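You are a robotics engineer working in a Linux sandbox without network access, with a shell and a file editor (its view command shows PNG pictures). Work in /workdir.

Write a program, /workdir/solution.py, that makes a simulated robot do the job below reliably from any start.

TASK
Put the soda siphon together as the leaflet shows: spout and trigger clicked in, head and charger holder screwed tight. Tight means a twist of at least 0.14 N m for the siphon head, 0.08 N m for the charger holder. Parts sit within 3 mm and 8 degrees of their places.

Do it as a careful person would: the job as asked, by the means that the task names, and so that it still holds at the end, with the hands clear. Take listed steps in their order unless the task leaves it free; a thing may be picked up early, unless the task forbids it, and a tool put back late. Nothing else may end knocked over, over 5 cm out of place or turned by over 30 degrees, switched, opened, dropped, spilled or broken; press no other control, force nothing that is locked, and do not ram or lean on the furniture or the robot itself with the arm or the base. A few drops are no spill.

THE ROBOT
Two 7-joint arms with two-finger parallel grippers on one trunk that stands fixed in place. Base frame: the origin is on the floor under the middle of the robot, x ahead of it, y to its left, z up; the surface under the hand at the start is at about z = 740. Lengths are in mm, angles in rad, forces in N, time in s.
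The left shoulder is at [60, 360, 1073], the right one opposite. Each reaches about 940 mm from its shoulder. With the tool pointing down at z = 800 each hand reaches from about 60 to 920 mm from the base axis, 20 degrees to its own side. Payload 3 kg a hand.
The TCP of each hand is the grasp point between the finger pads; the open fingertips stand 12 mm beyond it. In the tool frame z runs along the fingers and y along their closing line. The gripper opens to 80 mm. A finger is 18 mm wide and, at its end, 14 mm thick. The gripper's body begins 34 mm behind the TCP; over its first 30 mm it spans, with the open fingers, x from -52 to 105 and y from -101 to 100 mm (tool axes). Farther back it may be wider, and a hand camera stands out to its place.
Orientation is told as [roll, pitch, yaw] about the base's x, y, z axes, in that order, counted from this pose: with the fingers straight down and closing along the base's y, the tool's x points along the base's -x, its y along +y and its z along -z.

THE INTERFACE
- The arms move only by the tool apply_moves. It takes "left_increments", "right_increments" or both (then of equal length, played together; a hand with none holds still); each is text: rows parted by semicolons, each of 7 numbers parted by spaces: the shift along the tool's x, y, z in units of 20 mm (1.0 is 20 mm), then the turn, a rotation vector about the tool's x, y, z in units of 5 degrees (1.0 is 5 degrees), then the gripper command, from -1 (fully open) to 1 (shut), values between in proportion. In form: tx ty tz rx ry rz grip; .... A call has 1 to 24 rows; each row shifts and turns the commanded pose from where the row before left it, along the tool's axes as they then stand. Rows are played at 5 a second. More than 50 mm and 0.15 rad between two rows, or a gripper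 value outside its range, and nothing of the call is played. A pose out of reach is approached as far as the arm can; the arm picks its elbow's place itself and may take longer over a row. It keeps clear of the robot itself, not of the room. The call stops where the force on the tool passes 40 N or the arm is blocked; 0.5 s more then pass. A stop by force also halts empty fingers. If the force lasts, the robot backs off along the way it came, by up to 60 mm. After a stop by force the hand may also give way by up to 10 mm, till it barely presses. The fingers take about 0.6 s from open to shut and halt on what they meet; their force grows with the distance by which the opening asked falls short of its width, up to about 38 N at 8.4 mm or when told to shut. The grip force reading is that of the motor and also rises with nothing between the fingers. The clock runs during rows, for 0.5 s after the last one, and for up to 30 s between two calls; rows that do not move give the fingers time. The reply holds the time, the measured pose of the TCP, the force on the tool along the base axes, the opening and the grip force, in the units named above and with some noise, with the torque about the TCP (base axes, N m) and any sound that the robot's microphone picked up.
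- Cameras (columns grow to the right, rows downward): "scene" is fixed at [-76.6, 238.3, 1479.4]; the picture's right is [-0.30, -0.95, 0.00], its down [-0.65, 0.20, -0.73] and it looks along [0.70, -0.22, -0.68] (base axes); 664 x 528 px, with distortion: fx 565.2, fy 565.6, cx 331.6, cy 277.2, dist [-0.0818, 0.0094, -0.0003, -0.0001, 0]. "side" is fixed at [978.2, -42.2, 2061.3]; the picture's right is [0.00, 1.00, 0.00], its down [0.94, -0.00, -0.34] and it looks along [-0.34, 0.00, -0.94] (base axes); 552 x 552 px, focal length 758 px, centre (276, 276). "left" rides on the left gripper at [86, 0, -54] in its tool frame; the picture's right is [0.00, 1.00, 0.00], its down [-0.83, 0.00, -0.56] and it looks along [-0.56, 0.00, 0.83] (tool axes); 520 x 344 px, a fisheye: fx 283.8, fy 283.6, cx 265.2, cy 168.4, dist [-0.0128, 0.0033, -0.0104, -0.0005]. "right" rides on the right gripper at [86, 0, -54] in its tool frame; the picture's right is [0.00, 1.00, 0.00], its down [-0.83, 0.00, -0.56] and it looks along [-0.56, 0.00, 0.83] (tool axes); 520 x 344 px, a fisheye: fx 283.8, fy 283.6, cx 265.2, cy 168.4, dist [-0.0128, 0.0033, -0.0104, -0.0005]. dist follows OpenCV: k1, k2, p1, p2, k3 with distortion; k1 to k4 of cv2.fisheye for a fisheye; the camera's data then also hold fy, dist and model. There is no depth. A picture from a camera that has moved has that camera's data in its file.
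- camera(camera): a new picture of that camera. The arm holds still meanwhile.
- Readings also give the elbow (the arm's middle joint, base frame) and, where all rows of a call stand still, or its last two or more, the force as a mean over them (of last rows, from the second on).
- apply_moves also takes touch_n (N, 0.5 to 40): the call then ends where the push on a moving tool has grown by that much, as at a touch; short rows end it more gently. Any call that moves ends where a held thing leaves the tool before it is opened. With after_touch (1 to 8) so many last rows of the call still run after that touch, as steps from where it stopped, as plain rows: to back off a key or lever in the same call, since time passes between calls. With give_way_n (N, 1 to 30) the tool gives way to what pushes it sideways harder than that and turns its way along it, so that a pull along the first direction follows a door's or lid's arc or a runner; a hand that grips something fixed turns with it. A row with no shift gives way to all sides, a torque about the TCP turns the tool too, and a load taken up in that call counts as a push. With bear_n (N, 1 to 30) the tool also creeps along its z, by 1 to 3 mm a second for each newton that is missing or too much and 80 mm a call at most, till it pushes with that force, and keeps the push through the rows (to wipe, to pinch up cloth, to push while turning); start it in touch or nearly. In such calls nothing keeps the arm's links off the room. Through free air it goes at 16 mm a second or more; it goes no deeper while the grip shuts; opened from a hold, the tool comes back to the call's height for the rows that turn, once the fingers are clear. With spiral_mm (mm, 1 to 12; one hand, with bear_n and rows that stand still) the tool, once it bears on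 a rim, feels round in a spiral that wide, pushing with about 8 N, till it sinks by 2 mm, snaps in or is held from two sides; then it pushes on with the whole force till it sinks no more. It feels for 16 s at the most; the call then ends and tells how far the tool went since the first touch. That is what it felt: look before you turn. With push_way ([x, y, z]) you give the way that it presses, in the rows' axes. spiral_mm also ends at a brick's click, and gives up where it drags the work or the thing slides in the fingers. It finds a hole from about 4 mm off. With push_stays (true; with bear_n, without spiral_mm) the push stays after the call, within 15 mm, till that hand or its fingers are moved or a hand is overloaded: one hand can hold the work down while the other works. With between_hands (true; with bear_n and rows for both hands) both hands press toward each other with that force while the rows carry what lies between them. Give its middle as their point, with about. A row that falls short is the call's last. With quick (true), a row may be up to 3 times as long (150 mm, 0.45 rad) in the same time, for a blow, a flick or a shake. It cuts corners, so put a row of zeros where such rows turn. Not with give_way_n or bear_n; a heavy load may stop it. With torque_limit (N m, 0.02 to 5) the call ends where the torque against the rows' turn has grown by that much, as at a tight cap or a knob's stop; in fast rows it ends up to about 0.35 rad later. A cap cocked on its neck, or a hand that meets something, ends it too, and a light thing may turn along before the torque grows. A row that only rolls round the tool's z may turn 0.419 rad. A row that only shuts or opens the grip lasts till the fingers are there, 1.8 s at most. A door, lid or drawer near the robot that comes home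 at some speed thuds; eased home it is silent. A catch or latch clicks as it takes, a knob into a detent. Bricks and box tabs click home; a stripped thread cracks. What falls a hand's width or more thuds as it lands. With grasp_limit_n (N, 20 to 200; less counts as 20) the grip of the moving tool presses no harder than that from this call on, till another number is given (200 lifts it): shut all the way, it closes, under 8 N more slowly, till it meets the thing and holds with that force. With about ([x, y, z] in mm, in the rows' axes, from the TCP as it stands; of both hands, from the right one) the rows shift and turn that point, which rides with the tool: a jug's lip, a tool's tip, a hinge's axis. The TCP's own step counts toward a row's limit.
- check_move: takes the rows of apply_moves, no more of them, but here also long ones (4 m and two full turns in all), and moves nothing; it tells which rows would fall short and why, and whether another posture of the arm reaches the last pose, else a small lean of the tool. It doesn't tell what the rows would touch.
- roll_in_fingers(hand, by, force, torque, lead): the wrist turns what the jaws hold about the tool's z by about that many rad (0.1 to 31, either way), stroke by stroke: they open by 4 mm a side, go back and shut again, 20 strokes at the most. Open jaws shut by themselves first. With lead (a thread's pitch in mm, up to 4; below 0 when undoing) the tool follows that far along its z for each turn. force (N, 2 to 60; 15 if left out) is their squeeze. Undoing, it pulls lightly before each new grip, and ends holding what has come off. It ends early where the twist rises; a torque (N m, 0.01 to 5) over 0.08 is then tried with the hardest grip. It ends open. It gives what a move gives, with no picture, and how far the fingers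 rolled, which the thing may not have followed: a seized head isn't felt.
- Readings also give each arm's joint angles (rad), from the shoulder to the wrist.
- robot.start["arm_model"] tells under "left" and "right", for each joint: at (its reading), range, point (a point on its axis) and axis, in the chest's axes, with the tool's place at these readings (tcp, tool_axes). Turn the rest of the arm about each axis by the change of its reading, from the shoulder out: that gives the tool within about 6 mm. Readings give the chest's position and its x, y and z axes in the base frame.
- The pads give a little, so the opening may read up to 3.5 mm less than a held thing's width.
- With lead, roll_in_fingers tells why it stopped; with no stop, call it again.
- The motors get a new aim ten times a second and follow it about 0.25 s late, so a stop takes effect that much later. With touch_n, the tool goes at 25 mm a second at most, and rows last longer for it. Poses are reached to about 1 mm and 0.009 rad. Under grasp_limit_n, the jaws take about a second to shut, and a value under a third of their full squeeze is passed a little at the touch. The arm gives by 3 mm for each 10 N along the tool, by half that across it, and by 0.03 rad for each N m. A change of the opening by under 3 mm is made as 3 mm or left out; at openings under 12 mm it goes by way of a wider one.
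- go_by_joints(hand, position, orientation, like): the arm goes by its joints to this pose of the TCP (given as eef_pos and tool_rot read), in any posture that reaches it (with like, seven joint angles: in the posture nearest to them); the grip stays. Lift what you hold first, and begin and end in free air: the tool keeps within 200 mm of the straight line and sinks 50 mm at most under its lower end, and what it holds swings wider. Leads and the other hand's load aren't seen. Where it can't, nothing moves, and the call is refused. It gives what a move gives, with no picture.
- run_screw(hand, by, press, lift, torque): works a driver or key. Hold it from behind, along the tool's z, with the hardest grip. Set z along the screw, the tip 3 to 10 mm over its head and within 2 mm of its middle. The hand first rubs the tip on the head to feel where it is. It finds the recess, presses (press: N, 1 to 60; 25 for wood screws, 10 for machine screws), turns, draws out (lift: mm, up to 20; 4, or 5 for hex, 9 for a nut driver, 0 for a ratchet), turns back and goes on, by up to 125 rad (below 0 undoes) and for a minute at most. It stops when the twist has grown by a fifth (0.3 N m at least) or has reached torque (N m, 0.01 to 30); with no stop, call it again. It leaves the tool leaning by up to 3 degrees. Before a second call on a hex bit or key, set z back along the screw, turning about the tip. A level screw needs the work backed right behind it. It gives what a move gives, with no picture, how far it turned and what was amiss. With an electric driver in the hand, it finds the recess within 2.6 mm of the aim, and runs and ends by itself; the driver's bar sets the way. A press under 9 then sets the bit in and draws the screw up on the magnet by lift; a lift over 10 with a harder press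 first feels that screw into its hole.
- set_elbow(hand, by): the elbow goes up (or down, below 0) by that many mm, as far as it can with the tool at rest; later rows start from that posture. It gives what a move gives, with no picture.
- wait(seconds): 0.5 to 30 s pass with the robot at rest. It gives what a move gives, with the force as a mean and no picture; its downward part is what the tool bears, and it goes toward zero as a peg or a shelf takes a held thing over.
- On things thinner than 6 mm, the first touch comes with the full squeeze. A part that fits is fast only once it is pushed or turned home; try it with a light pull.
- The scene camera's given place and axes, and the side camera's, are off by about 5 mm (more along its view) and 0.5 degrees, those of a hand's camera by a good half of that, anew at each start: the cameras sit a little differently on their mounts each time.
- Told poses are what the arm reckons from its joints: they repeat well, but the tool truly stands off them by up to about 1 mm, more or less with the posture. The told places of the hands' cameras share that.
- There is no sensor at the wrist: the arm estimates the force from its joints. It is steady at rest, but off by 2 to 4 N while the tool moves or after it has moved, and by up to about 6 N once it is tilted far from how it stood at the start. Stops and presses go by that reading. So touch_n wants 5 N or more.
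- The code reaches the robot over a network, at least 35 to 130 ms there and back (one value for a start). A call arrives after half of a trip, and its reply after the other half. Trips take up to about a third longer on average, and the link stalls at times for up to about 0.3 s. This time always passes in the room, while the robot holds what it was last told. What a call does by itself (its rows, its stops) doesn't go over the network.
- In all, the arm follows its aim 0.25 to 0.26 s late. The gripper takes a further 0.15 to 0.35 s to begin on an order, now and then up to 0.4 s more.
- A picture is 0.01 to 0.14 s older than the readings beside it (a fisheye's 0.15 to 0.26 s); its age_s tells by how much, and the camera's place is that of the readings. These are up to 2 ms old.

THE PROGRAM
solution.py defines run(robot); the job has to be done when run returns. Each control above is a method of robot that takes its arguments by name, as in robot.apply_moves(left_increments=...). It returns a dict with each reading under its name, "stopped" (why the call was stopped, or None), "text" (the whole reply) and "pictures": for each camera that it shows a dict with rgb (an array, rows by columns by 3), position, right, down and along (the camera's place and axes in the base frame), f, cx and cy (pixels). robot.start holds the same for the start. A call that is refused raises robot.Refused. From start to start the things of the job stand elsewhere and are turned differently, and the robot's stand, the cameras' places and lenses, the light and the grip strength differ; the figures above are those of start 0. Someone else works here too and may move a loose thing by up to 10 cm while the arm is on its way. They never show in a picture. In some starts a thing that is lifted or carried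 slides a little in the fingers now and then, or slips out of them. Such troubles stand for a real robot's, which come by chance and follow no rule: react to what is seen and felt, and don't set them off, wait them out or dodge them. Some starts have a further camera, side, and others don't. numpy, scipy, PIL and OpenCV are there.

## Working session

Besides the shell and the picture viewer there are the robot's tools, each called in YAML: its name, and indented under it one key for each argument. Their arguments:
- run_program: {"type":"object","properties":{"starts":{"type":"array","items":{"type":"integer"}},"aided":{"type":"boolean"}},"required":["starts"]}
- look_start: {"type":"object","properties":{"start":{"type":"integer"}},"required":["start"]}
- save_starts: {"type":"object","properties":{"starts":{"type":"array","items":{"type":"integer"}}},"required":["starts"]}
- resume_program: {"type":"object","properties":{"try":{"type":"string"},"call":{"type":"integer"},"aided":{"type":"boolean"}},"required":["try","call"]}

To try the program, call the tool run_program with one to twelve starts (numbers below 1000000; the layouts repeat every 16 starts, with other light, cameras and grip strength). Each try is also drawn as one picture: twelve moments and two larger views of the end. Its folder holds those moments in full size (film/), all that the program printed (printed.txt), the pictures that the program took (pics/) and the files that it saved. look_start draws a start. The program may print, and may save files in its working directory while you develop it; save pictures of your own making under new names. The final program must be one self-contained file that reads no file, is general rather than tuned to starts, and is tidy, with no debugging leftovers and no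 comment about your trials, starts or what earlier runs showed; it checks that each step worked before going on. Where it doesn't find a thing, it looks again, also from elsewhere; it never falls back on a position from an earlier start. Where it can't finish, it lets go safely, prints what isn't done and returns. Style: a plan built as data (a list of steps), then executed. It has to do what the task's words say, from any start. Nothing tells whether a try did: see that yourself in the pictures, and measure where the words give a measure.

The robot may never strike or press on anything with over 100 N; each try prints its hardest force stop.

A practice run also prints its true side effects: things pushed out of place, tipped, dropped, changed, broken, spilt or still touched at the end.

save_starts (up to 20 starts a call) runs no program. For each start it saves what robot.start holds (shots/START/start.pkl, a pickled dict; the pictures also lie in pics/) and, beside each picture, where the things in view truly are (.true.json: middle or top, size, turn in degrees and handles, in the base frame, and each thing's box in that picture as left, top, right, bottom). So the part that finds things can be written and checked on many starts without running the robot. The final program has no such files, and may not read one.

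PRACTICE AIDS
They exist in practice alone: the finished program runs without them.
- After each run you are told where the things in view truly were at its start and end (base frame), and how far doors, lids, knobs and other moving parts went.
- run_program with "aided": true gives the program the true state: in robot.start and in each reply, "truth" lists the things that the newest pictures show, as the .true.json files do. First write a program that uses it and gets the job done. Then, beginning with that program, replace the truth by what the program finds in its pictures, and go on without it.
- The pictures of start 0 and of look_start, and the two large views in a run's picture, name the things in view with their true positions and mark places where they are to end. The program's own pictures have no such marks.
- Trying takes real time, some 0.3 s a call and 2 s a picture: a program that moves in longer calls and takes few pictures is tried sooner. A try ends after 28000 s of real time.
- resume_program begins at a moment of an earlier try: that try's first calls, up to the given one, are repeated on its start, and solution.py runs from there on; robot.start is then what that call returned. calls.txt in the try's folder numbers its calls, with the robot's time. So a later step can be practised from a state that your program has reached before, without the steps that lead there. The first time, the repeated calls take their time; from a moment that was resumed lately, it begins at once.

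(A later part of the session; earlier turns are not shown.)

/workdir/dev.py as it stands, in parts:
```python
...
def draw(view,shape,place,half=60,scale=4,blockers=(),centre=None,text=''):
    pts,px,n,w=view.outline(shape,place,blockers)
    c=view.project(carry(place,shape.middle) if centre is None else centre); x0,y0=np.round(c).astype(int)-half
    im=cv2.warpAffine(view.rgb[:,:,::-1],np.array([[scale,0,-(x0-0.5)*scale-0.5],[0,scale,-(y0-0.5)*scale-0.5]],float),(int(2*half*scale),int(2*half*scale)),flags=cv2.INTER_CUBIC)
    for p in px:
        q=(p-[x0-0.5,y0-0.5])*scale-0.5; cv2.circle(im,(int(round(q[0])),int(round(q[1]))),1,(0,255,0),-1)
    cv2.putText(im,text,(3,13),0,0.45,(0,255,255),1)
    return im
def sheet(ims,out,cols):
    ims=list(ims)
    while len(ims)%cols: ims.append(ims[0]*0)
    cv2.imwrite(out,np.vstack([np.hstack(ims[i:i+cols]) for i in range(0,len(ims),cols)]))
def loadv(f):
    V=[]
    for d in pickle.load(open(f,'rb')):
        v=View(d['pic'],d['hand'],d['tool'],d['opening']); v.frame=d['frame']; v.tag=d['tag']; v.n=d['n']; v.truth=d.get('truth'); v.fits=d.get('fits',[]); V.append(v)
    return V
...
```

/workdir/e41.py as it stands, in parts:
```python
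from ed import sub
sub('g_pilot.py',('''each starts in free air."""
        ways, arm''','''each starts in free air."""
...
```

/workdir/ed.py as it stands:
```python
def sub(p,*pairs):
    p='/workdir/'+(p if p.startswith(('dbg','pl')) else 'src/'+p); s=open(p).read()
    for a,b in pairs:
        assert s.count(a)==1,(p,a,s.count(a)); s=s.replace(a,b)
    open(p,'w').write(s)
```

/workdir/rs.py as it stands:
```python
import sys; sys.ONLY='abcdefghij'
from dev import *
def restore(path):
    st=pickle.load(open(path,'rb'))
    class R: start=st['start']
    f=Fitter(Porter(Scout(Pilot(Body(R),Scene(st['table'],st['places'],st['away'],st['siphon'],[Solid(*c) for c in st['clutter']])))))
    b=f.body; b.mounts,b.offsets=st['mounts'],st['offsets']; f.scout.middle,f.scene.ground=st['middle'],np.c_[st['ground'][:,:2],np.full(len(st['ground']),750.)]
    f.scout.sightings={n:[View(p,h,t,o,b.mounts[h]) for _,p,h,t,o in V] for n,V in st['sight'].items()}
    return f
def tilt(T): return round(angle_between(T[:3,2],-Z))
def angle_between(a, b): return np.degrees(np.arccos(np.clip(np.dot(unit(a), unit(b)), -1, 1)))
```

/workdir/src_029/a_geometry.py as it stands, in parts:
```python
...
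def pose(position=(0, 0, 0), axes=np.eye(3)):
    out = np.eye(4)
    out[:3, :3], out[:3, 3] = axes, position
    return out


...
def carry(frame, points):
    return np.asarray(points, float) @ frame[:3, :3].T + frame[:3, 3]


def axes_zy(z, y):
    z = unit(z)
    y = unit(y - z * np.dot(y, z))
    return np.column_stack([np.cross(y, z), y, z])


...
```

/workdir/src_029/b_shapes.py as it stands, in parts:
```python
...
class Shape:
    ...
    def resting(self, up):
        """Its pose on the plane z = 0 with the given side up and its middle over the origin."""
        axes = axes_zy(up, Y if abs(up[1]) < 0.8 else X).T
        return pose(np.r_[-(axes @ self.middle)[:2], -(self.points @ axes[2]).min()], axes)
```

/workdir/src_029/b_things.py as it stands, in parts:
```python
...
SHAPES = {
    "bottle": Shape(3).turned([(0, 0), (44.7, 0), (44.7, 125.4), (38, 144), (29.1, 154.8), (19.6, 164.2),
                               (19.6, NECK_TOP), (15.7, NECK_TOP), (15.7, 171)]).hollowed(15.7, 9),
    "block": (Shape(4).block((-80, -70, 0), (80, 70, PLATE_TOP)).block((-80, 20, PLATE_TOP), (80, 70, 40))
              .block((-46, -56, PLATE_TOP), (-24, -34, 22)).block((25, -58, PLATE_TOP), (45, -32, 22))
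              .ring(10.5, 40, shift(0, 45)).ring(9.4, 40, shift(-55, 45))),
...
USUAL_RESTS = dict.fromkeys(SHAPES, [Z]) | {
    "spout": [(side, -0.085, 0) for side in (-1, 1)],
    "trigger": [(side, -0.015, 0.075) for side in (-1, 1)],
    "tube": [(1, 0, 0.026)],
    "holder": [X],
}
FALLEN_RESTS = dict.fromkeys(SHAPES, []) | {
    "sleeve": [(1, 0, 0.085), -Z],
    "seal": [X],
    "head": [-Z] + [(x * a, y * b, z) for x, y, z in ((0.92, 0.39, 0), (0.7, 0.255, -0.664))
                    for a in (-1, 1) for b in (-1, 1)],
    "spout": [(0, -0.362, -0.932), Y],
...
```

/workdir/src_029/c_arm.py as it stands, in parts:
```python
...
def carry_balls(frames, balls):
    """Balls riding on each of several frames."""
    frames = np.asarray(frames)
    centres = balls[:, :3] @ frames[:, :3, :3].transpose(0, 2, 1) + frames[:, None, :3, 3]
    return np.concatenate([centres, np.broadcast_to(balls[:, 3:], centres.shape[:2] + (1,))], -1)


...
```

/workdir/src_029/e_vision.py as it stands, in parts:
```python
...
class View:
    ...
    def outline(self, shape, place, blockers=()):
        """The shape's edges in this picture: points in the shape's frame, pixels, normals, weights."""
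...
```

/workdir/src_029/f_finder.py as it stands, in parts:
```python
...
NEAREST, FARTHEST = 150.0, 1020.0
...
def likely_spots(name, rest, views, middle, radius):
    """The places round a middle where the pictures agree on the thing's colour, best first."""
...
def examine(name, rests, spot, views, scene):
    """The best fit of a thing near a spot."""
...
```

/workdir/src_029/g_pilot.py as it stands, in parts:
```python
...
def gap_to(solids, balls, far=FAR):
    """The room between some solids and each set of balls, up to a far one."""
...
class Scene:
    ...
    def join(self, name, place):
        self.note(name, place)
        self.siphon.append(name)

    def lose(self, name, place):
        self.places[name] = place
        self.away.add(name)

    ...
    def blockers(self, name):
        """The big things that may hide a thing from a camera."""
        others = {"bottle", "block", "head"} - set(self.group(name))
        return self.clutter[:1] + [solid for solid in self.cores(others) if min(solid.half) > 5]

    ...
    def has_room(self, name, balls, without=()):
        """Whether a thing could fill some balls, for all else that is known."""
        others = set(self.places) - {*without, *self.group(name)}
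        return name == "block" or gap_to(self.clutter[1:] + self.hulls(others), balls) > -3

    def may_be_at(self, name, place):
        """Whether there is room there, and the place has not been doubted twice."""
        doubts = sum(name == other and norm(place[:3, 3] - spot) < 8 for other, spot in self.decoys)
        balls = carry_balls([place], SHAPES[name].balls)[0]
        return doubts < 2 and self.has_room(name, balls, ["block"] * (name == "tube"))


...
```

```bash
cd /workdir && grep -n "====\|!!\|= plan_\|= any_pick\|= draw_in\|heard\|= stroke\|= spot" runs/029_start49/log.txt | cut -c1-150 | awk -F: '$1>380'
```

```text
409:   = spot [456.7 -51.5 747.4] z[0.24, -0.97, 0.07] yaw115.4 cpu4
410:==== have the charger within easy reach (after call 256)
411:==== have the holder within easy reach (after call 256)
412:==== set the head on the neck (after call 256)
415:   = plan_pick head left tilt 0 merit -1.6 -1.7 w49.8 final True firm True cpu1
434:   = draw_in [ 581.1 -146.7  935.4] brink 0.00 cpu1
484:==== screw the head tight (after call 293)
509:   = stroke None turned 180 cpu0
538:   = stroke None turned 364 cpu0
566:   = stroke None turned 548 cpu0
592:   = stroke None turned 730 cpu0
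617:   = stroke None turned 914 cpu0
661:   = stroke None turned 1096 cpu0
726:   = stroke 0.28 turned 1119 cpu0
756:!! watch the right hand finds no place to watch from
804:   = stroke 0.38999999999999996 turned 1142 cpu0
821:!! watch the right hand finds no place to watch from
868:   = stroke 0.22333333333333336 turned 1165 cpu0
902:==== click the spout in (after call 444)
905:   = plan_pick spout left tilt 5 merit -3.0 -12.2 w7.6 final False firm True cpu1
927:!! take the spout slipped out of the left hand
946:   = spot [ 592.4 -125.4  746.9] z[0.54, 0.84, 0.0] yaw-32.4 cpu19
949:   = plan_pick spout right tilt 5 merit -5.4 -12.9 w7.6 final False firm True cpu1
963:   = draw_in [ 584.6 -135.6  800.9] brink 0.01 cpu0
1030:     | heard: snap
1052:==== click the trigger in (after call 531)
1055:   = plan_pick trigger left tilt 4 merit -1.6 -9.5 w11.6 final False firm True cpu1
1076:   = draw_in [ 600.9 -175.1  851.7] brink 0.00 cpu1
1138:     | heard: snap
1164:==== stand the charger in the head (after call 587)
1167:   = plan_pick charger left tilt 0 merit 0.0 0.0 w17.8 final True firm True cpu3
1187:   = draw_in [ 643.1 -150.2  862.4] brink 0.00 cpu1
1189:     | heard: thud
1194:!! insert the charger slipped out of the left hand
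1213:   = spot [ 816.9 -241.1  749.2] z[-1.0, 0.0, 0.0] yaw0.0 cpu6
1217:   = any_pick None cpu1
1218:   = plan_pick None cpu1
1221:   = plan_shove None cpu9
1222:!! shove no hand can get at the charger
1239:   = spot [ 749.8 -240.9  749.1] z[-1.0, -0.0, 0.0] yaw0.0 cpu7
1243:   = any_pick None cpu2
1244:   = plan_pick None cpu2
1247:   = plan_shove None cpu10
1248:!! shove no hand can get at the charger
1265:   = spot [ 872.8 -242.5  749.1] z[-1.0, 0.0, 0.0] yaw0.0 cpu5
1269:   = any_pick None cpu1
1270:   = plan_pick None cpu1
1273:   = plan_shove None cpu8
1274:!! shove no hand can get at the charger
1291:   = spot [ 643.4 -149.4  740.5] z[0.0, 0.0, 1.0] yaw0.0 cpu7
1294:   = plan_pick charger left tilt 0 merit -0.2 -0.2 w17.8 final True firm True cpu5
1309:   = draw_in [ 643.4 -149.7  838.1] brink 0.00 cpu0
1311:     | heard: thud
1316:!! insert the charger slipped out of the left hand
1335:   = spot [ 783.6 -240.8  749.1] z[-1.0, 0.01, 0.0] yaw0.0 cpu5
1339:   = any_pick None cpu2
1340:   = plan_pick None cpu2
1343:   = plan_shove None cpu10
1344:!! shove no hand can get at the charger
1361:   = spot [ 872.8 -242.6  749.1] z[-1.0, 0.01, 0.0] yaw0.0 cpu6
1365:   = any_pick None cpu2
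1366:   = plan_pick None cpu2
1369:   = plan_shove None cpu8
1370:!! shove no hand can get at the charger
1387:   = spot [ 642.8 -150.1  740.5] z[0.0, 0.0, 1.0] yaw0.0 cpu6
1390:   = plan_pick charger left tilt 0 merit -0.2 -0.2 w17.8 final True firm True cpu3
1405:   = draw_in [ 643.6 -150.2  838.1] brink 0.00 cpu0
1454:==== set the holder over the charger (after call 784)
1457:   = plan_pick holder left tilt 0 merit -0.0 -6.8 w29.6 final False firm True cpu2
1478:     | heard: thud, thud
1483:!! draw_in the holder slipped out of the left hand
1500:   = spot [ 711.8 -115.4  755. ] z[-0.85, -0.53, 0.0] yaw0.0 cpu5
1503:   = plan_pick holder right tilt 0 merit -1.2 -7.6 w29.6 final False firm True cpu2
1518:   = draw_in [ 655.3 -148.5  829.3] brink 0.02 cpu1
1599:==== screw the holder tight (after call 870)
1625:   = stroke None turned 273 cpu0
1667:   = stroke None turned 537 cpu0
1712:   = stroke None turned 799 cpu0
1759:   = stroke None turned 1067 cpu0
1823:   = stroke 0.26666666666666666 turned 1107 cpu0
1861:==== take the hands clear (after call 955)
```

```bash
cd /workdir && sed -n 502,545p runs/029_start51/log.txt | cut -c1-200; echo; sed -n 1185,1215p runs/029_start49/log.txt | cut -c1-170 | grep -v look; echo; sed -n 726,760p runs/029_start49/log.txt | cut -c1-200
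```

```text
==== set the head on the neck (after call 345)
> insert head
>> plan_pick
   = plan_pick head left tilt 15 merit -2.2 -2.4 w49.8 final True firm True cpu1
>> take head
346 t629 go1  r [ 299.2 -520.1 1253.3] [-0.1 -0.1 -0.4] F [-0.1, 0.6, -1.2] Mz -0.13 op 80.0 ff 0.1 q7 -0.56 
347 t632 go1  l [ 359.3 -116.8 1088.8] [  0.1 -14.9 -71.9] F [2.2, 0.1, -1.0] Mz -0.15 op 44.0 ff 0.1 q7 -0.32 
348 t635 ap11  l [ 357.3 -115.7  832.6] [  0.1 -14.9 -71.5] F [0.9, 0.5, 0.2] Mz -0.01 op 63.2 ff 0.0 q7 -0.44 
>>> confirm head left
350 look l view 78
   = confirm [ 363.9 -131.7  739.7] z[0.0, 0.0, 1.0] yaw-161.7 cpu0
351 t639 ap5 touch=10 l [ 361.6 -127.   787.1] [ -0.4 -14.9 -71.9] F [0.3, 0.1, -0.2] Mz -0.08 op 63.2 ff 0.0 q7 -0.47 
352 t640 ap1  l [ 362.5 -126.4  787.1] [ -0.4 -14.9 -71.8] F [0.5, 0.8, -0.7] Mz -0.1 op 63.2 ff 0.1 q7 -0.47 
353 t642 ap7 touch=7 l [ 364.1 -130.6  769.4] [  0.1 -15.2 -71.6] F [1.1, 0.3, 0.4] Mz 0.03 op 63.2 ff 0.1 q7 -0.45 
354 t644 ap1 grasp=20 l [ 364.2 -130.6  769.5] [  0.1 -15.2 -71.5] F [1.3, 0.1, 0.3] Mz 0.03 op 49.6 ff 16.7 q7 -0.45 
     T head [363.0, -129.0, 768.0] 18.0 0 [740.0, 796.0]
355 t646 ap5  l [ 363.9 -131.7  814.6] [  0.1 -14.7 -72. ] F [1.6, -0.5, -1.3] Mz -0.33 op 49.6 ff 16.6 q7 -0.43 
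     T head [363.0, -130.0, 813.0] 18.0 0 [785.0, 842.0]
>>> draw_in left
   = draw_in [ 363.9 -131.7  814.6] brink 0.82 cpu0
356 t647 ap12  l [ 362.6 -131.5  932.2] [  0.2 -14.9 -72.1] F [1.0, -0.2, -1.5] Mz -0.23 op 44.8 ff 0.0 q7 -0.38 STOP stopped in row 5 (left hand): the held thing left the tool; the commanded pose is 
     T head [245.0, -171.0, 770.0] 160.0 110 [724.0, 815.0]
357 t650 wa1 secon=2.0 l [ 362.8 -131.6  932.1] [  0.2 -14.9 -72.1] F [1.6, 0.3, -0.9] Mz -0.21 op 0.0 ff 14.4 q7 -0.38 
357 t650 wa1 secon=2.0 r [ 299.  -520.1 1253.4] [-0.1  0.  -0.2] F [-0.3, 0.0, -0.3] Mz -0.01 op 80.0 ff 0.0 q7 -0.57 
     | heard: thud
     T head [114.0, -147.0, 74.0] -1.0 179 [45.0, 103.0]
!! insert the head slipped out of the left hand
> recover
>> withdraw
358 t652 ap6  l [ 363.1 -130.7 1088.2] [  0.2 -14.9 -72. ] F [1.8, -1.0, -0.8] Mz -0.23 op 0.0 ff 15.0 q7 -0.3 
359 t655 go1  l [ 300.2  519.1 1252.9] [ 0.1 -0.2 -0.3] F [0.4, -0.9, -0.4] Mz -0.06 op 0.0 ff 14.3 q7 -0.57 
360 t656 ap1  r [ 299.1 -520.2 1253.4] [-0.1  0.  -0.2] F [0.9, -0.2, -0.6] Mz -0.02 op 80.0 ff 0.1 q7 -0.57 
361 t660 go1  r [ 352.4  -55.5 1088.6] [  0.1  14.3 -82.7] F [-0.9, -1.8, 0.6] Mz -0.14 op 80.0 ff 0.1 q7 1.92 
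363 look r view 79
364 t663 go1  r [ 256.9  -96.6 1088.1] [  0.1   9.1 -17.7] F [0.0, 0.1, -0.2] Mz -0.07 op 80.0 ff 0.1 q7 1.11 
     T head [114.0, -147.0, 74.0] -1.0 179 [46.0, 103.0]
366 look r view 80
367 t667 go1  r [ 342.  -145.7 1088.2] [ 0.  22.3 37.3] F [0.7, 0.8, 0.2] Mz -0.13 op 80.0 ff 0.0 q7 -0.0 
369 look r view 81
370 t670 go1  r [ 208.6 -247.7 1087.3] [ 0.  -0.6 37.2] F [0.7, 0.6, 0.2] Mz 0.05 op 80.0 ff 0.0 q7 -0.0 
372 look r view 82
373 t674 go1  r [ 366.1 -239.6 1088. ] [ 0.1  9.4 92.1] F [-0.1, -0.3, 0.0] Mz -0.03 op 80.0 ff 0.0 q7 -1.1 
     T head [115.0, -147.0, 74.0] -1.0 179 [46.0, 103.0]
     T head [114.0, -147.0, 74.0] -1.0 179 [46.0, 103.0]

600 t1087 ap4  l [ 643.1 -150.2  862.4] [ 0.   0.3 -0.1] F [-0.6, -0.7, -0.2] Mz 0.14 op 17.3 ff 17.0 q7 0.71 
     T charger [644.0, -150.0, 841.0] 144.0 0 [809.0, 874.0]
   = draw_in [ 643.1 -150.2  862.4] brink 0.00 cpu1
601 t1089 ap10  l [ 641.6 -148.6  967.9] [-0.2  0.1 -0.1] F [-1.3, -1.0, 0.9] Mz 0.0 op 0.0 ff 19.3 q7 0.72 STOP stopped in row 4 (left hand): the held thing left the too
     | heard: thud
     T charger [643.0, -149.0, 773.0] 113.0 0 [740.0, 805.0]
602 t1092 wa1 secon=2.0 l [ 641.6 -148.6  967.9] [-0.1  0.1 -0.1] F [-1.0, -0.7, 0.7] Mz 0.01 op 0.0 ff 19.6 q7 0.72 
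602 t1092 wa1 secon=2.0 r [ 299.2 -519.8 1253. ] [0.1 0.  0. ] F [0.4, -1.7, -0.4] Mz -0.05 op 28.3 ff 0.0 q7 -0.57 
     T charger [643.0, -150.0, 772.0] 113.0 0 [740.0, 805.0]
!! insert the charger slipped out of the left hand
> recover
>> withdraw
603 t1094 ap6  l [ 626.3 -135.  1086.8] [-0.1  0.1 -0.1] F [-1.7, 0.3, -0.4] Mz 0.05 op 0.0 ff 19.8 q7 0.72 
604 t1097 go1  l [ 299.5  518.6 1253.7] [0.1 0.  0.2] F [-1.3, 0.0, 0.0] Mz 0.33 op 0.0 ff 20.0 q7 -0.57 
605 t1098 ap1  r [ 299.2 -519.8 1253. ] [0.1 0.  0. ] F [1.1, -1.7, -0.6] Mz -0.14 op 79.4 ff 0.2 q7 -0.57 
606 t1103 go1  r [ 653.9  -74.1 1089.1] [  -0.1   14.  -100. ] F [0.7, -1.9, 0.8] Mz -0.12 op 79.4 ff 0.0 q7 2.01 
609 t1106 go1  r [ 551.   -84.9 1087.7] [ -0.1   9.3 -35. ] F [1.6, -1.7, -0.6] Mz -0.13 op 79.4 ff 0.1 q7 1.02 
612 t1110 go1  r [ 617.  -157.3 1088.8] [ 0.1 22.3 20. ] F [2.1, 0.1, 0.5] Mz -0.1 op 79.4 ff 0.0 q7 -0.0 
615 t1114 go1  r [ 459.8 -213.7 1087.6] [-0.2 -0.8 19.9] F [1.9, -0.3, -0.6] Mz -0.07 op 79.4 ff 0.0 q7 0.01 
618 t1117 go1  r [ 613.  -254.1 1088.7] [ 0.3  9.4 75.1] F [-0.9, -1.0, 0.4] Mz -0.04 op 79.4 ff 0.1 q7 -1.02 
621 t1121 go1  r [ 699.3 -196.6 1088.2] [  0.1  14.  140. ] F [0.2, -1.7, -0.2] Mz 0.07 op 79.4 ff 0.0 q7 -2.03 
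> spot charger 220
   = spot [ 816.9 -241.1  749.2] z[-1.0, 0.0, 0.0] yaw0.0 cpu6
> insert charger
>> plan_pick

   = stroke 0.28 turned 1119 cpu0
392 t729 ap3  l [ 394.7 -214.   932.9] [   0.    -0.4 -101.5] F [-2.7, -4.5, 10.3] Mz 0.13 op 49.7 ff 24.6 q7 -0.55 
     T bottle [395.0, -214.0, 830.0] -65.0 0 [740.0, 920.0]
     T sleeve [395.0, -214.0, 883.0] 42.0 0 [851.0, 914.0]
     T seal [394.0, -214.0, 919.0] 174.0 0 [914.0, 923.0]
     T tube [394.0, -214.0, 846.0] 8.0 0 [755.0, 937.0]
     T head [395.0, -212.0, 933.0] -11.0 0 [905.0, 961.0]
393 t729 ap1  l [ 394.6 -213.3  933.1] [   0.1   -0.2 -101.6] F [-0.9, -3.5, 5.7] Mz 0.04 op 49.7 ff 24.8 q7 -0.55 
     T bottle [395.0, -214.0, 830.0] -65.0 0 [740.0, 921.0]
     T seal [394.0, -213.0, 919.0] 174.0 0 [914.0, 923.0]
     T head [395.0, -211.0, 933.0] -11.0 0 [905.0, 962.0]
394 t730 ap1  l [ 394.7 -212.1  933.1] [   0.1   -0.2 -101.6] F [-1.1, -2.8, 2.9] Mz -0.01 op 49.7 ff 25.0 q7 -0.55 
     T bottle [395.0, -213.0, 830.0] -65.0 1 [740.0, 921.0]
     T sleeve [395.0, -213.0, 883.0] 42.0 1 [851.0, 915.0]
     T seal [394.0, -212.0, 919.0] 174.0 1 [914.0, 924.0]
     T tube [394.0, -213.0, 846.0] 8.0 1 [755.0, 938.0]
     T head [395.0, -210.0, 933.0] -11.0 1 [905.0, 962.0]
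395 t732 ap1  l [ 394.5 -211.4  933.2] [   0.1    0.3 -101.6] F [-2.5, 0.2, 2.8] Mz -0.04 op 65.5 ff 0.0 q7 -0.55 
     T bottle [398.0, -213.0, 831.0] -65.0 2 [739.0, 924.0]
     T sleeve [400.0, -213.0, 884.0] 40.0 2 [852.0, 916.0]
     T seal [402.0, -212.0, 920.0] 172.0 2 [915.0, 925.0]
     T tube [399.0, -213.0, 847.0] 11.0 2 [756.0, 939.0]
     T head [402.0, -211.0, 934.0] -11.0 2 [905.0, 964.0]
396 t733 ap4  l [ 394.5 -211.4  977.5] [  -0.1    0.3 -101.6] F [-1.0, 0.9, 0.3] Mz 0.11 op 65.8 ff 0.1 q7 -0.57 
     T bottle [395.0, -214.0, 830.0] -65.0 0 [740.0, 920.0]
     T sleeve [395.0, -214.0, 882.0] 41.0 0 [851.0, 914.0]
     T seal [395.0, -214.0, 918.0] 172.0 0 [914.0, 923.0]
     T tube [394.0, -214.0, 846.0] 12.0 0 [755.0, 937.0]
     T head [395.0, -212.0, 933.0] -11.0 0 [905.0, 961.0]
> watch left
!! watch the right hand finds no place to watch from
> recover
>> withdraw
397 t735 ap6  l [ 394.2 -211.3 1086.9] [  -0.1    0.3 -101.6] F [-0.5, 0.2, -0.6] Mz 0.1 op 65.8 ff 0.1 q7 -0.61 
398 t737 go1  l [ 394.3 -213.3 1088.5] [  -0.2    0.2 -100.6] F [-1.5, -0.6, 0.0] Mz 0.05 op 65.8 ff 0.0 q7 -0.7 
```

View /workdir/runs/029_start51/film.png

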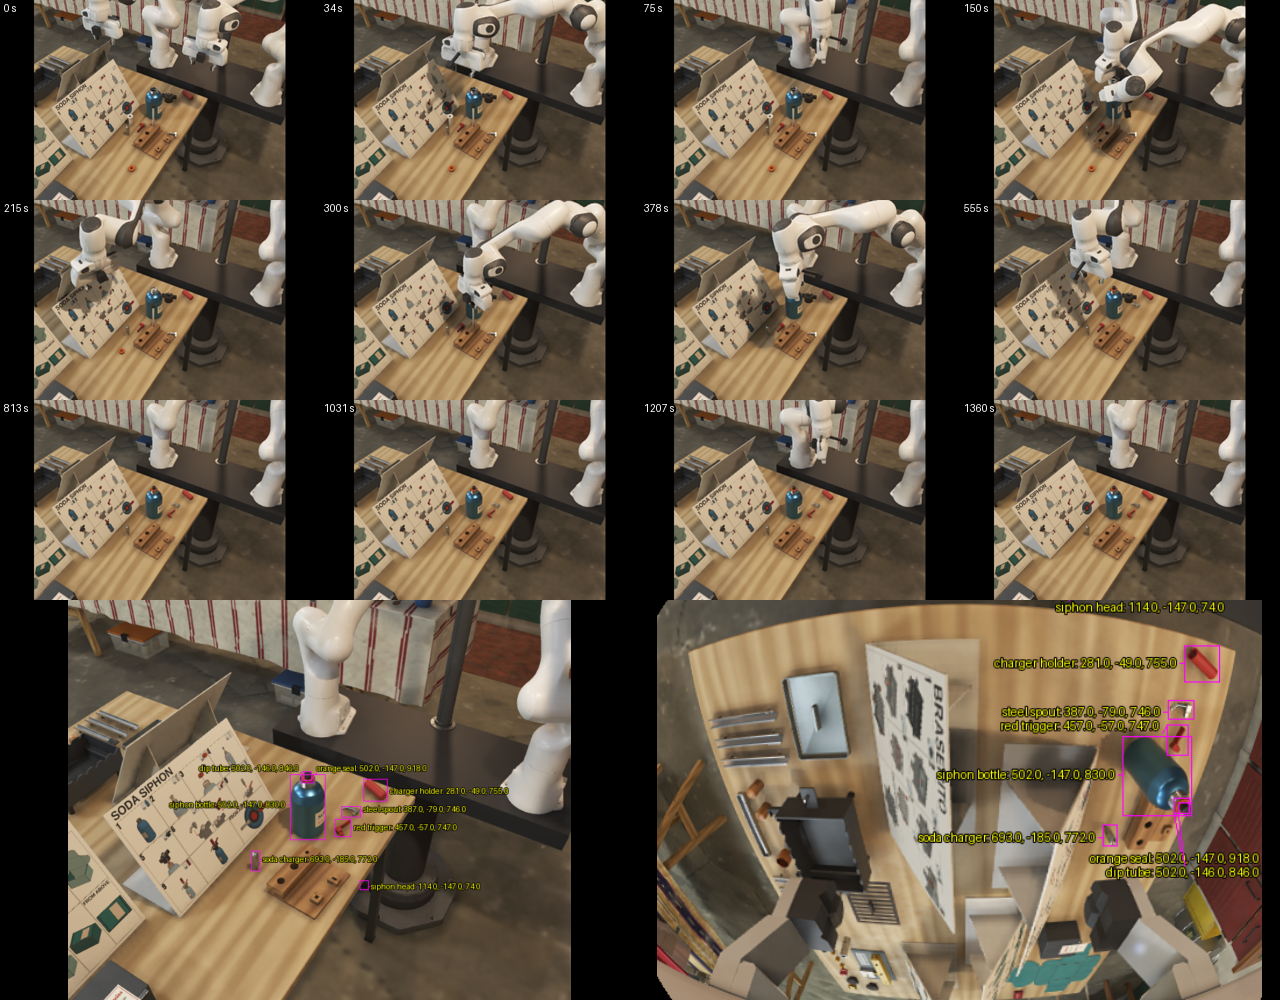

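```bash
cd /workdir && ls runs/029_start49/*.pkl; sed -n 1194,1392p runs/029_start49/log.txt | grep "look\|= spot" | awk '{printf "%s ", ($1=="=" ? "\n" : $NF)}'; cat > fc1.py <<'E'
from rs import *
f=restore('runs/029_start49/state587.pkl'); V=loadv('runs/029_start49/data.pkl')
name='charger'; last=np.array([641.6,-148.6,950]); f.scene.lose(name,pose(last))
i0=[k for k,v in enumerate(V) if v.n>606][0]
ims=[]
for k in (i0,i0+6):
    views=V[k:k+6]
    for up in (Z,X):
        rests=[SHAPES[name].resting(up)]
        spots=likely_spots(name,rests[0],views,np.r_[last[:2],f.scene.table],220)
        spots=[s for s in spots if NEAREST<s[0]<FARTHEST and f.scene.has_room(name,np.r_[s+12*Z,3][None],['block'])]
        print('views',k,'up',up)
        for j,s in enumerate(spots[:12]):
            r=examine(name,rests,s,views,f.scene); print('  ',j,s[:2],round(r.score,2),carry(r.place,SHAPES[name].middle) if r.score>0 else '')
for P in (pose((643.4,-149.6,740)),pose((816.9,-241.1,749.2),axes_zy(-X,Y))):
    ims+=[draw(v,SHAPES[name],P,45,2.2) for v in V[i0:i0+6]]
sheet(ims,'v/fc1.png',6)
print([ (c.frame[:3,3],c.half) for c in f.scene.clutter])
E
python3 fc1.py
```

```text
runs/029_start49/data.pkl
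runs/029_start49/state101.pkl
runs/029_start49/state140.pkl
runs/029_start49/state182.pkl
runs/029_start49/state221.pkl
runs/029_start49/state256.pkl
runs/029_start49/state293.pkl
runs/029_start49/state444.pkl
runs/029_start49/state531.pkl
runs/029_start49/state587.pkl
runs/029_start49/state65.pkl
runs/029_start49/state784.pkl
runs/029_start49/state870.pkl
runs/029_start49/state955.pkl
99 100 101 102 103 104 
 105 106 107 108 109 110 
 111 112 113 114 115 116 
 117 118 119 120 121 122 
 123 124 125 126 127 128 129 
 130 131 132 133 134 135 
 136 137 138 139 140 141 
 views 99 up [0. 0. 1.]
   0 [ 645.6 -144.6] 0.67 [ 643.72 -149.9   772.94]
   1 [ 621.6 -252.6] 0.0 
   2 [ 853.6 -240.6] 0.42 [ 858.48 -242.93  772.72]
   3 [ 861.6 -324.6] 0.0 
   4 [ 769.6 -320.6] 0.0 
   5 [ 753.6 -268.6] 0.0 
   6 [ 793.6 -368.6] 0.0 
   7 [ 613.6 -316.6] 0.0 
   8 [ 717.6 -232.6] 0.42 [ 729.75 -249.17  772.51]
   9 [ 673.6 -284.6] 0.0 
   10 [ 577.6 -348.6] 0.0 
   11 [ 561.6 -232.6] 0.29 [ 583.43 -248.12  772.61]
views 99 up [1. 0. 0.]
   0 [ 861.6 -236.6] 0.0 
   1 [705.6 -72.6] 0.0 
   2 [ 597.6 -232.6] 0.0 
   3 [ 733.6 -232.6] 0.83 [ 746.05 -240.7   749.13]
   4 [597.6 -72.6] 0.0 
   5 [ 809.6 -232.6] 0.84 [ 784.64 -241.    749.14]
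   6 [ 633.6 -152.6] 0.15 [ 605.09 -142.09  749.24]
   7 [ 661.6 -232.6] 0.82 [ 657.8  -239.81  749.08]
   8 [ 501.6 -232.6] 0.0 
   9 [ 621.6 -320.6] 0.0 
   10 [ 421.6 -176.6] 0.0 
   11 [ 773.6 -284.6] 0.0 
views 105 up [0. 0. 1.]
   0 [ 641.6 -144.6] 0.72 [ 643.6  -149.54  772.89]
   1 [ 617.6 -252.6] 0.0 
   2 [ 857.6 -252.6] 0.0 
   3 [ 457.6 -348.6] 0.0 
   4 [ 565.6 -284.6] 0.0 
   5 [ 745.6 -244.6] 0.36 [ 734.49 -247.97  772.67]
   6 [ 565.6 -236.6] 0.36 [ 584.08 -254.74  772.67]
   7 [ 705.6 -284.6] 0.0 
   8 [709.6 -76.6] 0.24 [708.02 -70.15 776.91]
   9 [ 801.6 -340.6] 0.0 
   10 [ 525.6 -348.6] 0.0 
   11 [ 445.6 -280.6] 0.1 [ 428.21 -261.31  772.67]
views 105 up [1. 0. 0.]
   0 [ 861.6 -236.6] 0.0 
   1 [709.6 -72.6] 0.0 
   2 [661.6 -72.6] 0.51 [685.51 -64.54 744.69]
   3 [601.6 -72.6] 0.42 [640.75 -65.48 747.5 ]
   4 [ 573.6 -232.6] 0.0 
   5 [ 449.6 -236.6] 0.0 
   6 [ 733.6 -232.6] 0.77 [ 720.81 -240.97  749.06]
   7 [ 449.6 -344.6] 0.0 
   8 [ 653.6 -152.6] 0.21 [ 641.58 -153.9   749.25]
   9 [ 809.6 -232.6] 0.78 [ 839.35 -242.41  749.02]
   10 [ 521.6 -316.6] 0.0 
   11 [ 617.6 -340.6] 0.0 
[(array([ 838.44, -332.75,  859.53]), (np.float64(353.5398966257265), np.float64(155.0), np.float64(30.5))), (array([ 833.43, -807.17,  874.27]), (np.float64(353.5398966257265), np.float64(422.5546816028895), np.float64(134.26549317814377))), (array([ 833.11, -837.17,  874.27]), (np.float64(553.5398966257264), np.float64(392.5546816028895), np.float64(134.26549317814377)))]
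```

View /workdir/v/fc1.png

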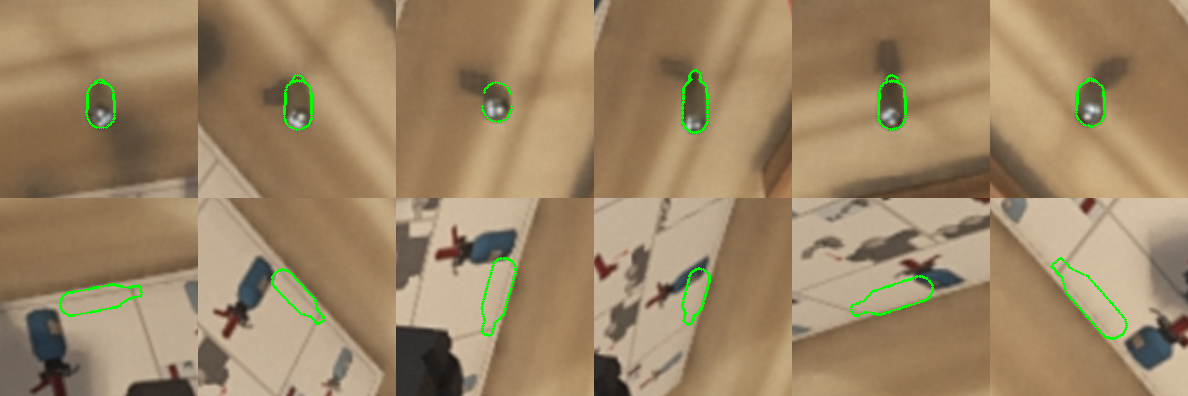

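```bash
cd /workdir && sed -n 1,165p src/e_vision.py
```

```text
# ---------------------------------------------------------------- pictures

def sample(image, pixels):
    pixels = np.asarray(pixels, np.float32)
    flat = pixels.reshape(-1, 2)
    width = 1024
    padded = np.pad(flat, ((0, -len(flat) % width + width), (0, 0))).reshape(-1, width, 2)
    values = cv2.remap(image, padded, None, cv2.INTER_LINEAR, borderMode=cv2.BORDER_REPLICATE)
    return values.reshape(-1, *image.shape[2:])[:len(flat)].reshape(pixels.shape[:-1] + image.shape[2:])


class View:
    """One picture of a hand's fisheye camera."""

    def __init__(self, picture, hand, tool, opening, mount=CAMERA_MOUNT):
        self.picture, self.hand, self.tool, self.opening = picture, hand, tool, opening
        self.rgb = picture["rgb"]
        self.focal = np.array([picture["f"], picture.get("fy", picture["f"])])
        self.centre = np.array([picture["cx"], picture["cy"]])
        self.lens = np.r_[np.asarray(picture["dist"])[::-1], 1.0]
        self.frame = tool @ mount

    def recalibrated(self, mount, offset):
        return View(self.picture, self.hand, pose(offset) @ self.tool, self.opening, mount)

    @property
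    def eye(self):
        return self.frame[:3, 3]

    def project(self, points):
        local = (points - self.eye) @ self.frame[:3, :3]
        angle = np.minimum(np.arctan2(norm(local[..., :2]), local[..., 2]), 1.3)
        return self.centre + self.focal * unit(local[..., :2]) * (angle * np.polyval(self.lens, angle ** 2))[..., None]

    def rays(self, pixels):
        """Directions in the camera's own axes."""
        flat = (pixels - self.centre) / self.focal
        angle = bent = norm(flat)
        for _ in range(8):
            angle = bent / np.polyval(self.lens, angle ** 2)
        return np.concatenate([unit(flat) * np.sin(angle)[..., None], np.cos(angle)[..., None]], -1)

    @cached_property
    def smooth(self):
        return cv2.GaussianBlur(self.rgb.astype(np.float32), (0, 0), 0.6)

    @cached_property
    def free(self):
        """Where the picture shows something other than the hand itself."""
        height, width = self.rgb.shape[:2]
        pixels = np.dstack(np.meshgrid(np.arange(width), np.arange(height)))
        mask = (norm((pixels - self.centre) / self.focal) < 1.02).astype(np.uint8)
        mask[:3] = mask[-3:] = mask[:, :3] = mask[:, -3:] = 0
        for solid in finger_solids(self.opening) + HAND_BODY[:1]:
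            corners = carry(self.tool @ solid.frame, lattice(-np.array(solid.half), solid.half, 8))
            cv2.fillConvexPoly(mask, cv2.convexHull(np.round(self.project(corners)).astype(np.int32)), 0)
        return cv2.erode(mask, np.ones((5, 5), np.uint8)).astype(np.float32)

    @cached_property
    def grain(self):
        """The edges' strength from 0 to 1, as a vector at twice the angle of their normal."""
        logs = np.log(self.smooth + 20)
        dx, dy = (cv2.Sobel(logs, cv2.CV_32F, k, 1 - k) / 8 for k in (1, 0))
        field = np.dstack([np.sum(dx * dx - dy * dy, 2), np.sum(2 * dx * dy, 2)])
        return field / (norm(field)[..., None] + 0.05 ** 2) * self.free[..., None]

    @cached_property
    def looks(self):
        """For each pixel: redness, yellowness, brightness against the picture's, and edges round it."""
        red, green, blue = np.log(self.smooth + 8).transpose(2, 0, 1)
        return np.dstack([red - green, green - blue, red - np.percentile(red, 75).astype(np.float32),
                          cv2.GaussianBlur(norm(self.grain), (0, 0), 2.0)])

    def shows(self, points, blockers=()):
        seen = sample(self.free, self.project(points)) > 0.99
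        for solid in blockers:
            if solid.distance(self.eye) > 10:
                seen &= ~solid.hides(points, self.eye)
        return seen

    def outline(self, shape, place, blockers=()):
        """The shape's edges in this picture: points in the shape's frame, pixels, normals, weights."""
        points, along, outer = shape.edges(carry(inverse(place), self.eye))
        world = carry(place, points)
        pixels = self.project(world)
        run = self.project(carry(place, points + 0.1 * along)) - pixels
        scale = norm(run) * 10 * norm(world - self.eye) / self.focal[0]
        seen = self.shows(world, blockers) & (scale > 0.25)
        weights = np.minimum(scale, 1) * np.where(outer, 1.0, 0.6)
        return points[seen], pixels[seen], unit(run[seen, ::-1] * [1, -1]), weights[seen]

    def contrast(self, pixels, normals, offsets):
        """How sharply the colour changes across each edge, at offsets along its normal, from 0 to 1."""
        lines = pixels[:, None] + normals[:, None] * offsets[:, None]
        side = np.stack([normals[:, 1], -normals[:, 0]], 1)[:, None]
        ahead, behind = (sum(sample(self.smooth, lines + 0.7 * way * normals[:, None] + k * side) for k in (-1, 1)) / 2
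                         for way in (1, -1))
        return norm(ahead - behind) / (norm(ahead + behind) / 2 + 60)


# ---------------------------------------------------------------- fitting a shape to pictures

@dataclass
class Fit:
    place: np.ndarray
    score: float


def best_of(fits):
    return max(fits, key=lambda found: found.score, default=Fit(np.eye(4), 0.0))


def nearest_edges(view, pixels, normals, reach):
    """For each edge point, the offset to the best edge close by, and how good that edge is."""
    offsets = np.arange(-np.ceil(2 * reach) - 1, np.ceil(2 * reach) + 1.1, 0.5)
    strength = view.contrast(pixels, normals, offsets)
    before, middle, after = strength[:, :-2], strength[:, 1:-1], strength[:, 2:]
    peaks = offsets[1:-1] + 0.25 * (after - before) / np.maximum(2 * middle - before - after, 1e-9)
    merit = np.where((middle >= before) & (middle > after), middle ** 2 / (middle ** 2 + 0.06 ** 2), 0)
    peaks = np.where(merit > 0, peaks, 0)
    best = (merit * middle ** 0.3 * np.exp(-0.5 * (peaks / reach) ** 2)).argmax(1)
    rows = np.arange(len(best))
    return peaks[rows, best], merit[rows, best]


def fit(shape, start, views, spread, reach=4.0, blockers=(), pivot=None):
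    """Moves a shape until its edges lie on those of the pictures.

    spread says how far it may shift (mm) and turn (degrees), along the base's axes or those of pivot.
    """
    pivot = pose(carry(start, shape.middle)) if pivot is None else pivot
    scale = np.array(spread, float) * np.r_[np.ones(3), np.radians(np.ones(3))]
    rest = inverse(pivot) @ start

    def placed(amounts):
        return pivot @ nudge(amounts * scale) @ rest

    amounts, score = np.zeros(6), 0.0
    for width in np.r_[np.geomspace(max(reach, 1.0), 1.0, 5), 1.0, 1.0]:
        place = placed(amounts)
        tried = np.array([placed(amounts + 0.01 * axis) for axis in np.eye(6)])
        rows = []
        for view in views:
            points, pixels, normals, weights = view.outline(shape, place, blockers)
            if len(points) > 5:
                moved = view.project(points @ tried[:, :3, :3].transpose(0, 2, 1) + tried[:, None, :3, 3])
                slopes = np.sum((moved - pixels) * normals, -1).T / 0.01
                rows.append((slopes, *nearest_edges(view, pixels, normals, width), weights))
        if not rows:
            return Fit(start, 0.0)
        slopes, offsets, merit, weights = (np.concatenate(column) for column in zip(*rows))
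        score = float(np.sum(weights * merit * np.exp(-0.5 * offsets ** 2)) / weights.sum())
        step = np.zeros(6)
        for _ in range(4):
            trust = weights * merit / (1 + ((offsets - slopes @ step) / (0.8 * width)) ** 2) ** 2 / width ** 2
            step = np.linalg.solve((slopes.T * trust) @ slopes + np.eye(6), (slopes.T * trust) @ offsets - amounts)
        amounts = amounts + step
    return Fit(placed(amounts), score)


# ---------------------------------------------------------------- calibration of the hand cameras

def match_views(views):
```

```bash
cd /workdir && python3 - <<'E'
from ed import sub
sub('g_pilot.py',('''        return doubts < 2 and self.has_room(name, balls, ["block"] * (name == "tube"))''',
'''        in_leaflet = gap_to(self.clutter[:1], balls) < -5
        return doubts < 2 and not in_leaflet and self.has_room(name, balls, ["block"] * (name == "tube"))'''))
E
grep -n "= spot\|!!\|====" runs/027_start46/log.txt | tail -22 | cut -c1-120; ls runs/027_start46/*.pkl | tr '\n' ' '
cat > fc2.py <<'E'
from rs import *
def test(run,state,name,last,sets):
    f=restore(f'runs/{run}/state{state}.pkl'); V=loadv(f'runs/{run}/data.pkl'); last=np.array(last,float); f.scene.lose(name,pose(last))
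    for k in sets:
        views=V[k:k+6]; out=[]
        for up in USUAL_RESTS[name][:1]+FALLEN_RESTS[name]:
            rests=[SHAPES[name].resting(up)]
            spots=likely_spots(name,rests[0],views,np.r_[last[:2],f.scene.table],220)
            spots=[s for s in spots if NEAREST<s[0]<FARTHEST and f.scene.has_room(name,np.r_[s+12*Z,3][None],['block'])]
            for j,s in enumerate(spots[:7]):
                r=examine(name,rests,s,views,f.scene)
                if r.score>0.25:
                    vis=np.mean([v.outline(SHAPES[name],r.place,f.scene.blockers(name))[3].sum()/max(v.outline(SHAPES[name],r.place)[3].sum(),1e-9) for v in views])
                    out.append(f"{'ZX'[int(up[0]>0.5)]}{j} {r.score:.2f} {carry(r.place,SHAPES[name].middle).round()[:2]} g{gap_to(f.scene.clutter[:1],carry_balls([r.place],SHAPES[name].balls))[0]:.0f} v{vis:.2f}")
        print(run,k,' | '.join(out),flush=True)
if __name__=='__main__':
    test('029_start49',587,'charger',(641,-148,950),(99,105,111,117,124,130,136))
E
python3 fc2.py
```

```text
1092:!! plan_pick no hand can get at the charger
1109:   = spot [699.8 431.7 748.2] z[0.74, 0.67, 0.0] yaw0.0 cpu7
1114:!! plan_pick no hand can get at the charger
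1131:   = spot [757.3 481.8 748.2] z[-0.76, -0.65, 0.0] yaw0.0 cpu7
1136:!! plan_pick no hand can get at the charger
1153:   = spot [636.4 282.6 748.3] z[-0.66, -0.75, 0.0] yaw0.0 cpu8
1158:!! plan_pick no hand can get at the charger
1175:   = spot [696.3 353.  748.3] z[0.64, 0.77, 0.0] yaw0.0 cpu8
1180:!! plan_pick no hand can get at the charger
1197:   = spot [610.6 253.1 748.3] z[-0.65, -0.76, 0.0] yaw0.0 cpu8
1202:!! plan_pick no hand can get at the charger
1219:   = spot [613.2 256.8 748.4] z[-0.65, -0.76, 0.0] yaw0.0 cpu6
1224:!! plan_pick no hand can get at the charger
1241:   = spot [567.6 204.6 748.4] z[0.66, 0.75, 0.0] yaw0.0 cpu5
1246:!! plan_pick no hand can get at the charger
1263:   = spot [608.1 250.6 748.4] z[0.66, 0.75, 0.0] yaw0.0 cpu8
1268:!! plan_pick no hand can get at the charger
1285:   = spot [743.1 476.7 748.8] z[-0.65, -0.76, 0.0] yaw0.0 cpu8
1296:!! confirm the charger is not where it was
1314:   = spot [744.1 477.  748.4] z[-0.65, -0.76, 0.0] yaw0.0 cpu7
1319:!! plan_pick no hand can get at the charger
1320:==== take the hands clear (after call 776)
runs/027_start46/data.pkl runs/027_start46/state104.pkl runs/027_start46/state139.pkl runs/027_start46/state182.pkl runs/027_start46/state288.pkl runs/027_start46/state380.pkl runs/027_start46/state480.pkl runs/027_start46/state553.pkl runs/027_start46/state65.pkl runs/027_start46/state776.pkl 029_start49 99 Z0 0.67 [ 644. -150.] g25 v1.00
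029_start49 105 Z0 0.72 [ 644. -150.] g25 v1.00 | X3 0.36 [593. -66.] g25 v0.77
029_start49 111 Z0 0.74 [ 644. -149.] g25 v1.00 | X1 0.49 [686. -64.] g25 v0.70
029_start49 117 Z0 0.76 [ 643. -149.] g25 v1.00 | X4 0.37 [610. -66.] g25 v0.61
029_start49 124 Z0 0.66 [ 643. -151.] g25 v1.00
029_start49 130 Z0 0.73 [ 643. -150.] g25 v1.00 | X3 0.43 [592. -65.] g25 v0.89
029_start49 136 Z0 0.73 [ 643. -150.] g25 v1.00 | X2 0.51 [685. -65.] g25 v0.77
```

```bash
cd /workdir && grep " T charger" runs/027_start46/log.txt | tail -2; sed -n 1060,1320p runs/027_start46/log.txt | grep "look\|= spot" | awk '{printf "%s ", ($1=="=" ? "\n" : $NF)}' | head -5; cat > fc3.py <<'E'
from fc2 import *
V=loadv('runs/027_start46/data.pkl')
ks=[k for k,v in enumerate(V) if v.n>560]
test('027_start46',553,'charger',(695,436,950),[int(a) for a in sys.argv[1:]])
E
```

```text
     T charger [723.0, 459.0, 759.0] 138.0 62 [735.0, 784.0]
     T charger [724.0, 453.0, 749.0] 131.0 90 [736.0, 762.0]
97 98 99 100 101 102 103 
 104 105 106 107 108 109 
 110 111 112 113 114 115 
 116 117 118 119 120 121 
 122 123 124 125 126 127 
```

```bash
cd /workdir && python3 fc3.py 98 104 110 116 122 128 134; python3 - <<'E'
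from rs import *
f=restore('runs/027_start46/state553.pkl'); V=loadv('runs/027_start46/data.pkl')
P=pose((0,0,0),axes_zy((-0.65,-0.76,0),Z)); P=pose(np.array([724,453,749])-carry(P,SHAPES['charger'].middle))@P
sheet([draw(v,SHAPES['charger'],P,45,2.2) for v in V[98:110]],'v/fc3.png',6)
print(gap_to(f.scene.clutter[:1],carry_balls([P],SHAPES['charger'].balls)))
E
```

```text
027_start46 98 Z4 0.32 [717. 447.] g25 v1.00 | X0 0.61 [724. 453.] g20 v1.00 | X5 0.37 [553. 624.] g25 v0.98
027_start46 104 Z5 0.30 [719. 447.] g25 v1.00 | X0 0.63 [724. 453.] g21 v1.00
027_start46 110 Z5 0.30 [718. 446.] g25 v1.00 | X0 0.61 [724. 453.] g20 v1.00
027_start46 116 Z6 0.31 [717. 447.] g25 v1.00 | X0 0.61 [724. 453.] g20 v1.00
027_start46 122 Z3 0.36 [715. 444.] g25 v1.00 | X0 0.58 [724. 453.] g20 v1.00 | X1 0.59 [724. 453.] g21 v1.00
027_start46 128 Z2 0.33 [717. 445.] g25 v1.00 | X0 0.58 [724. 453.] g20 v1.00
027_start46 134 Z2 0.43 [714. 443.] g25 v1.00 | X0 0.58 [724. 453.] g20 v1.00 | X1 0.60 [724. 453.] g20 v1.00
[24.19]
```

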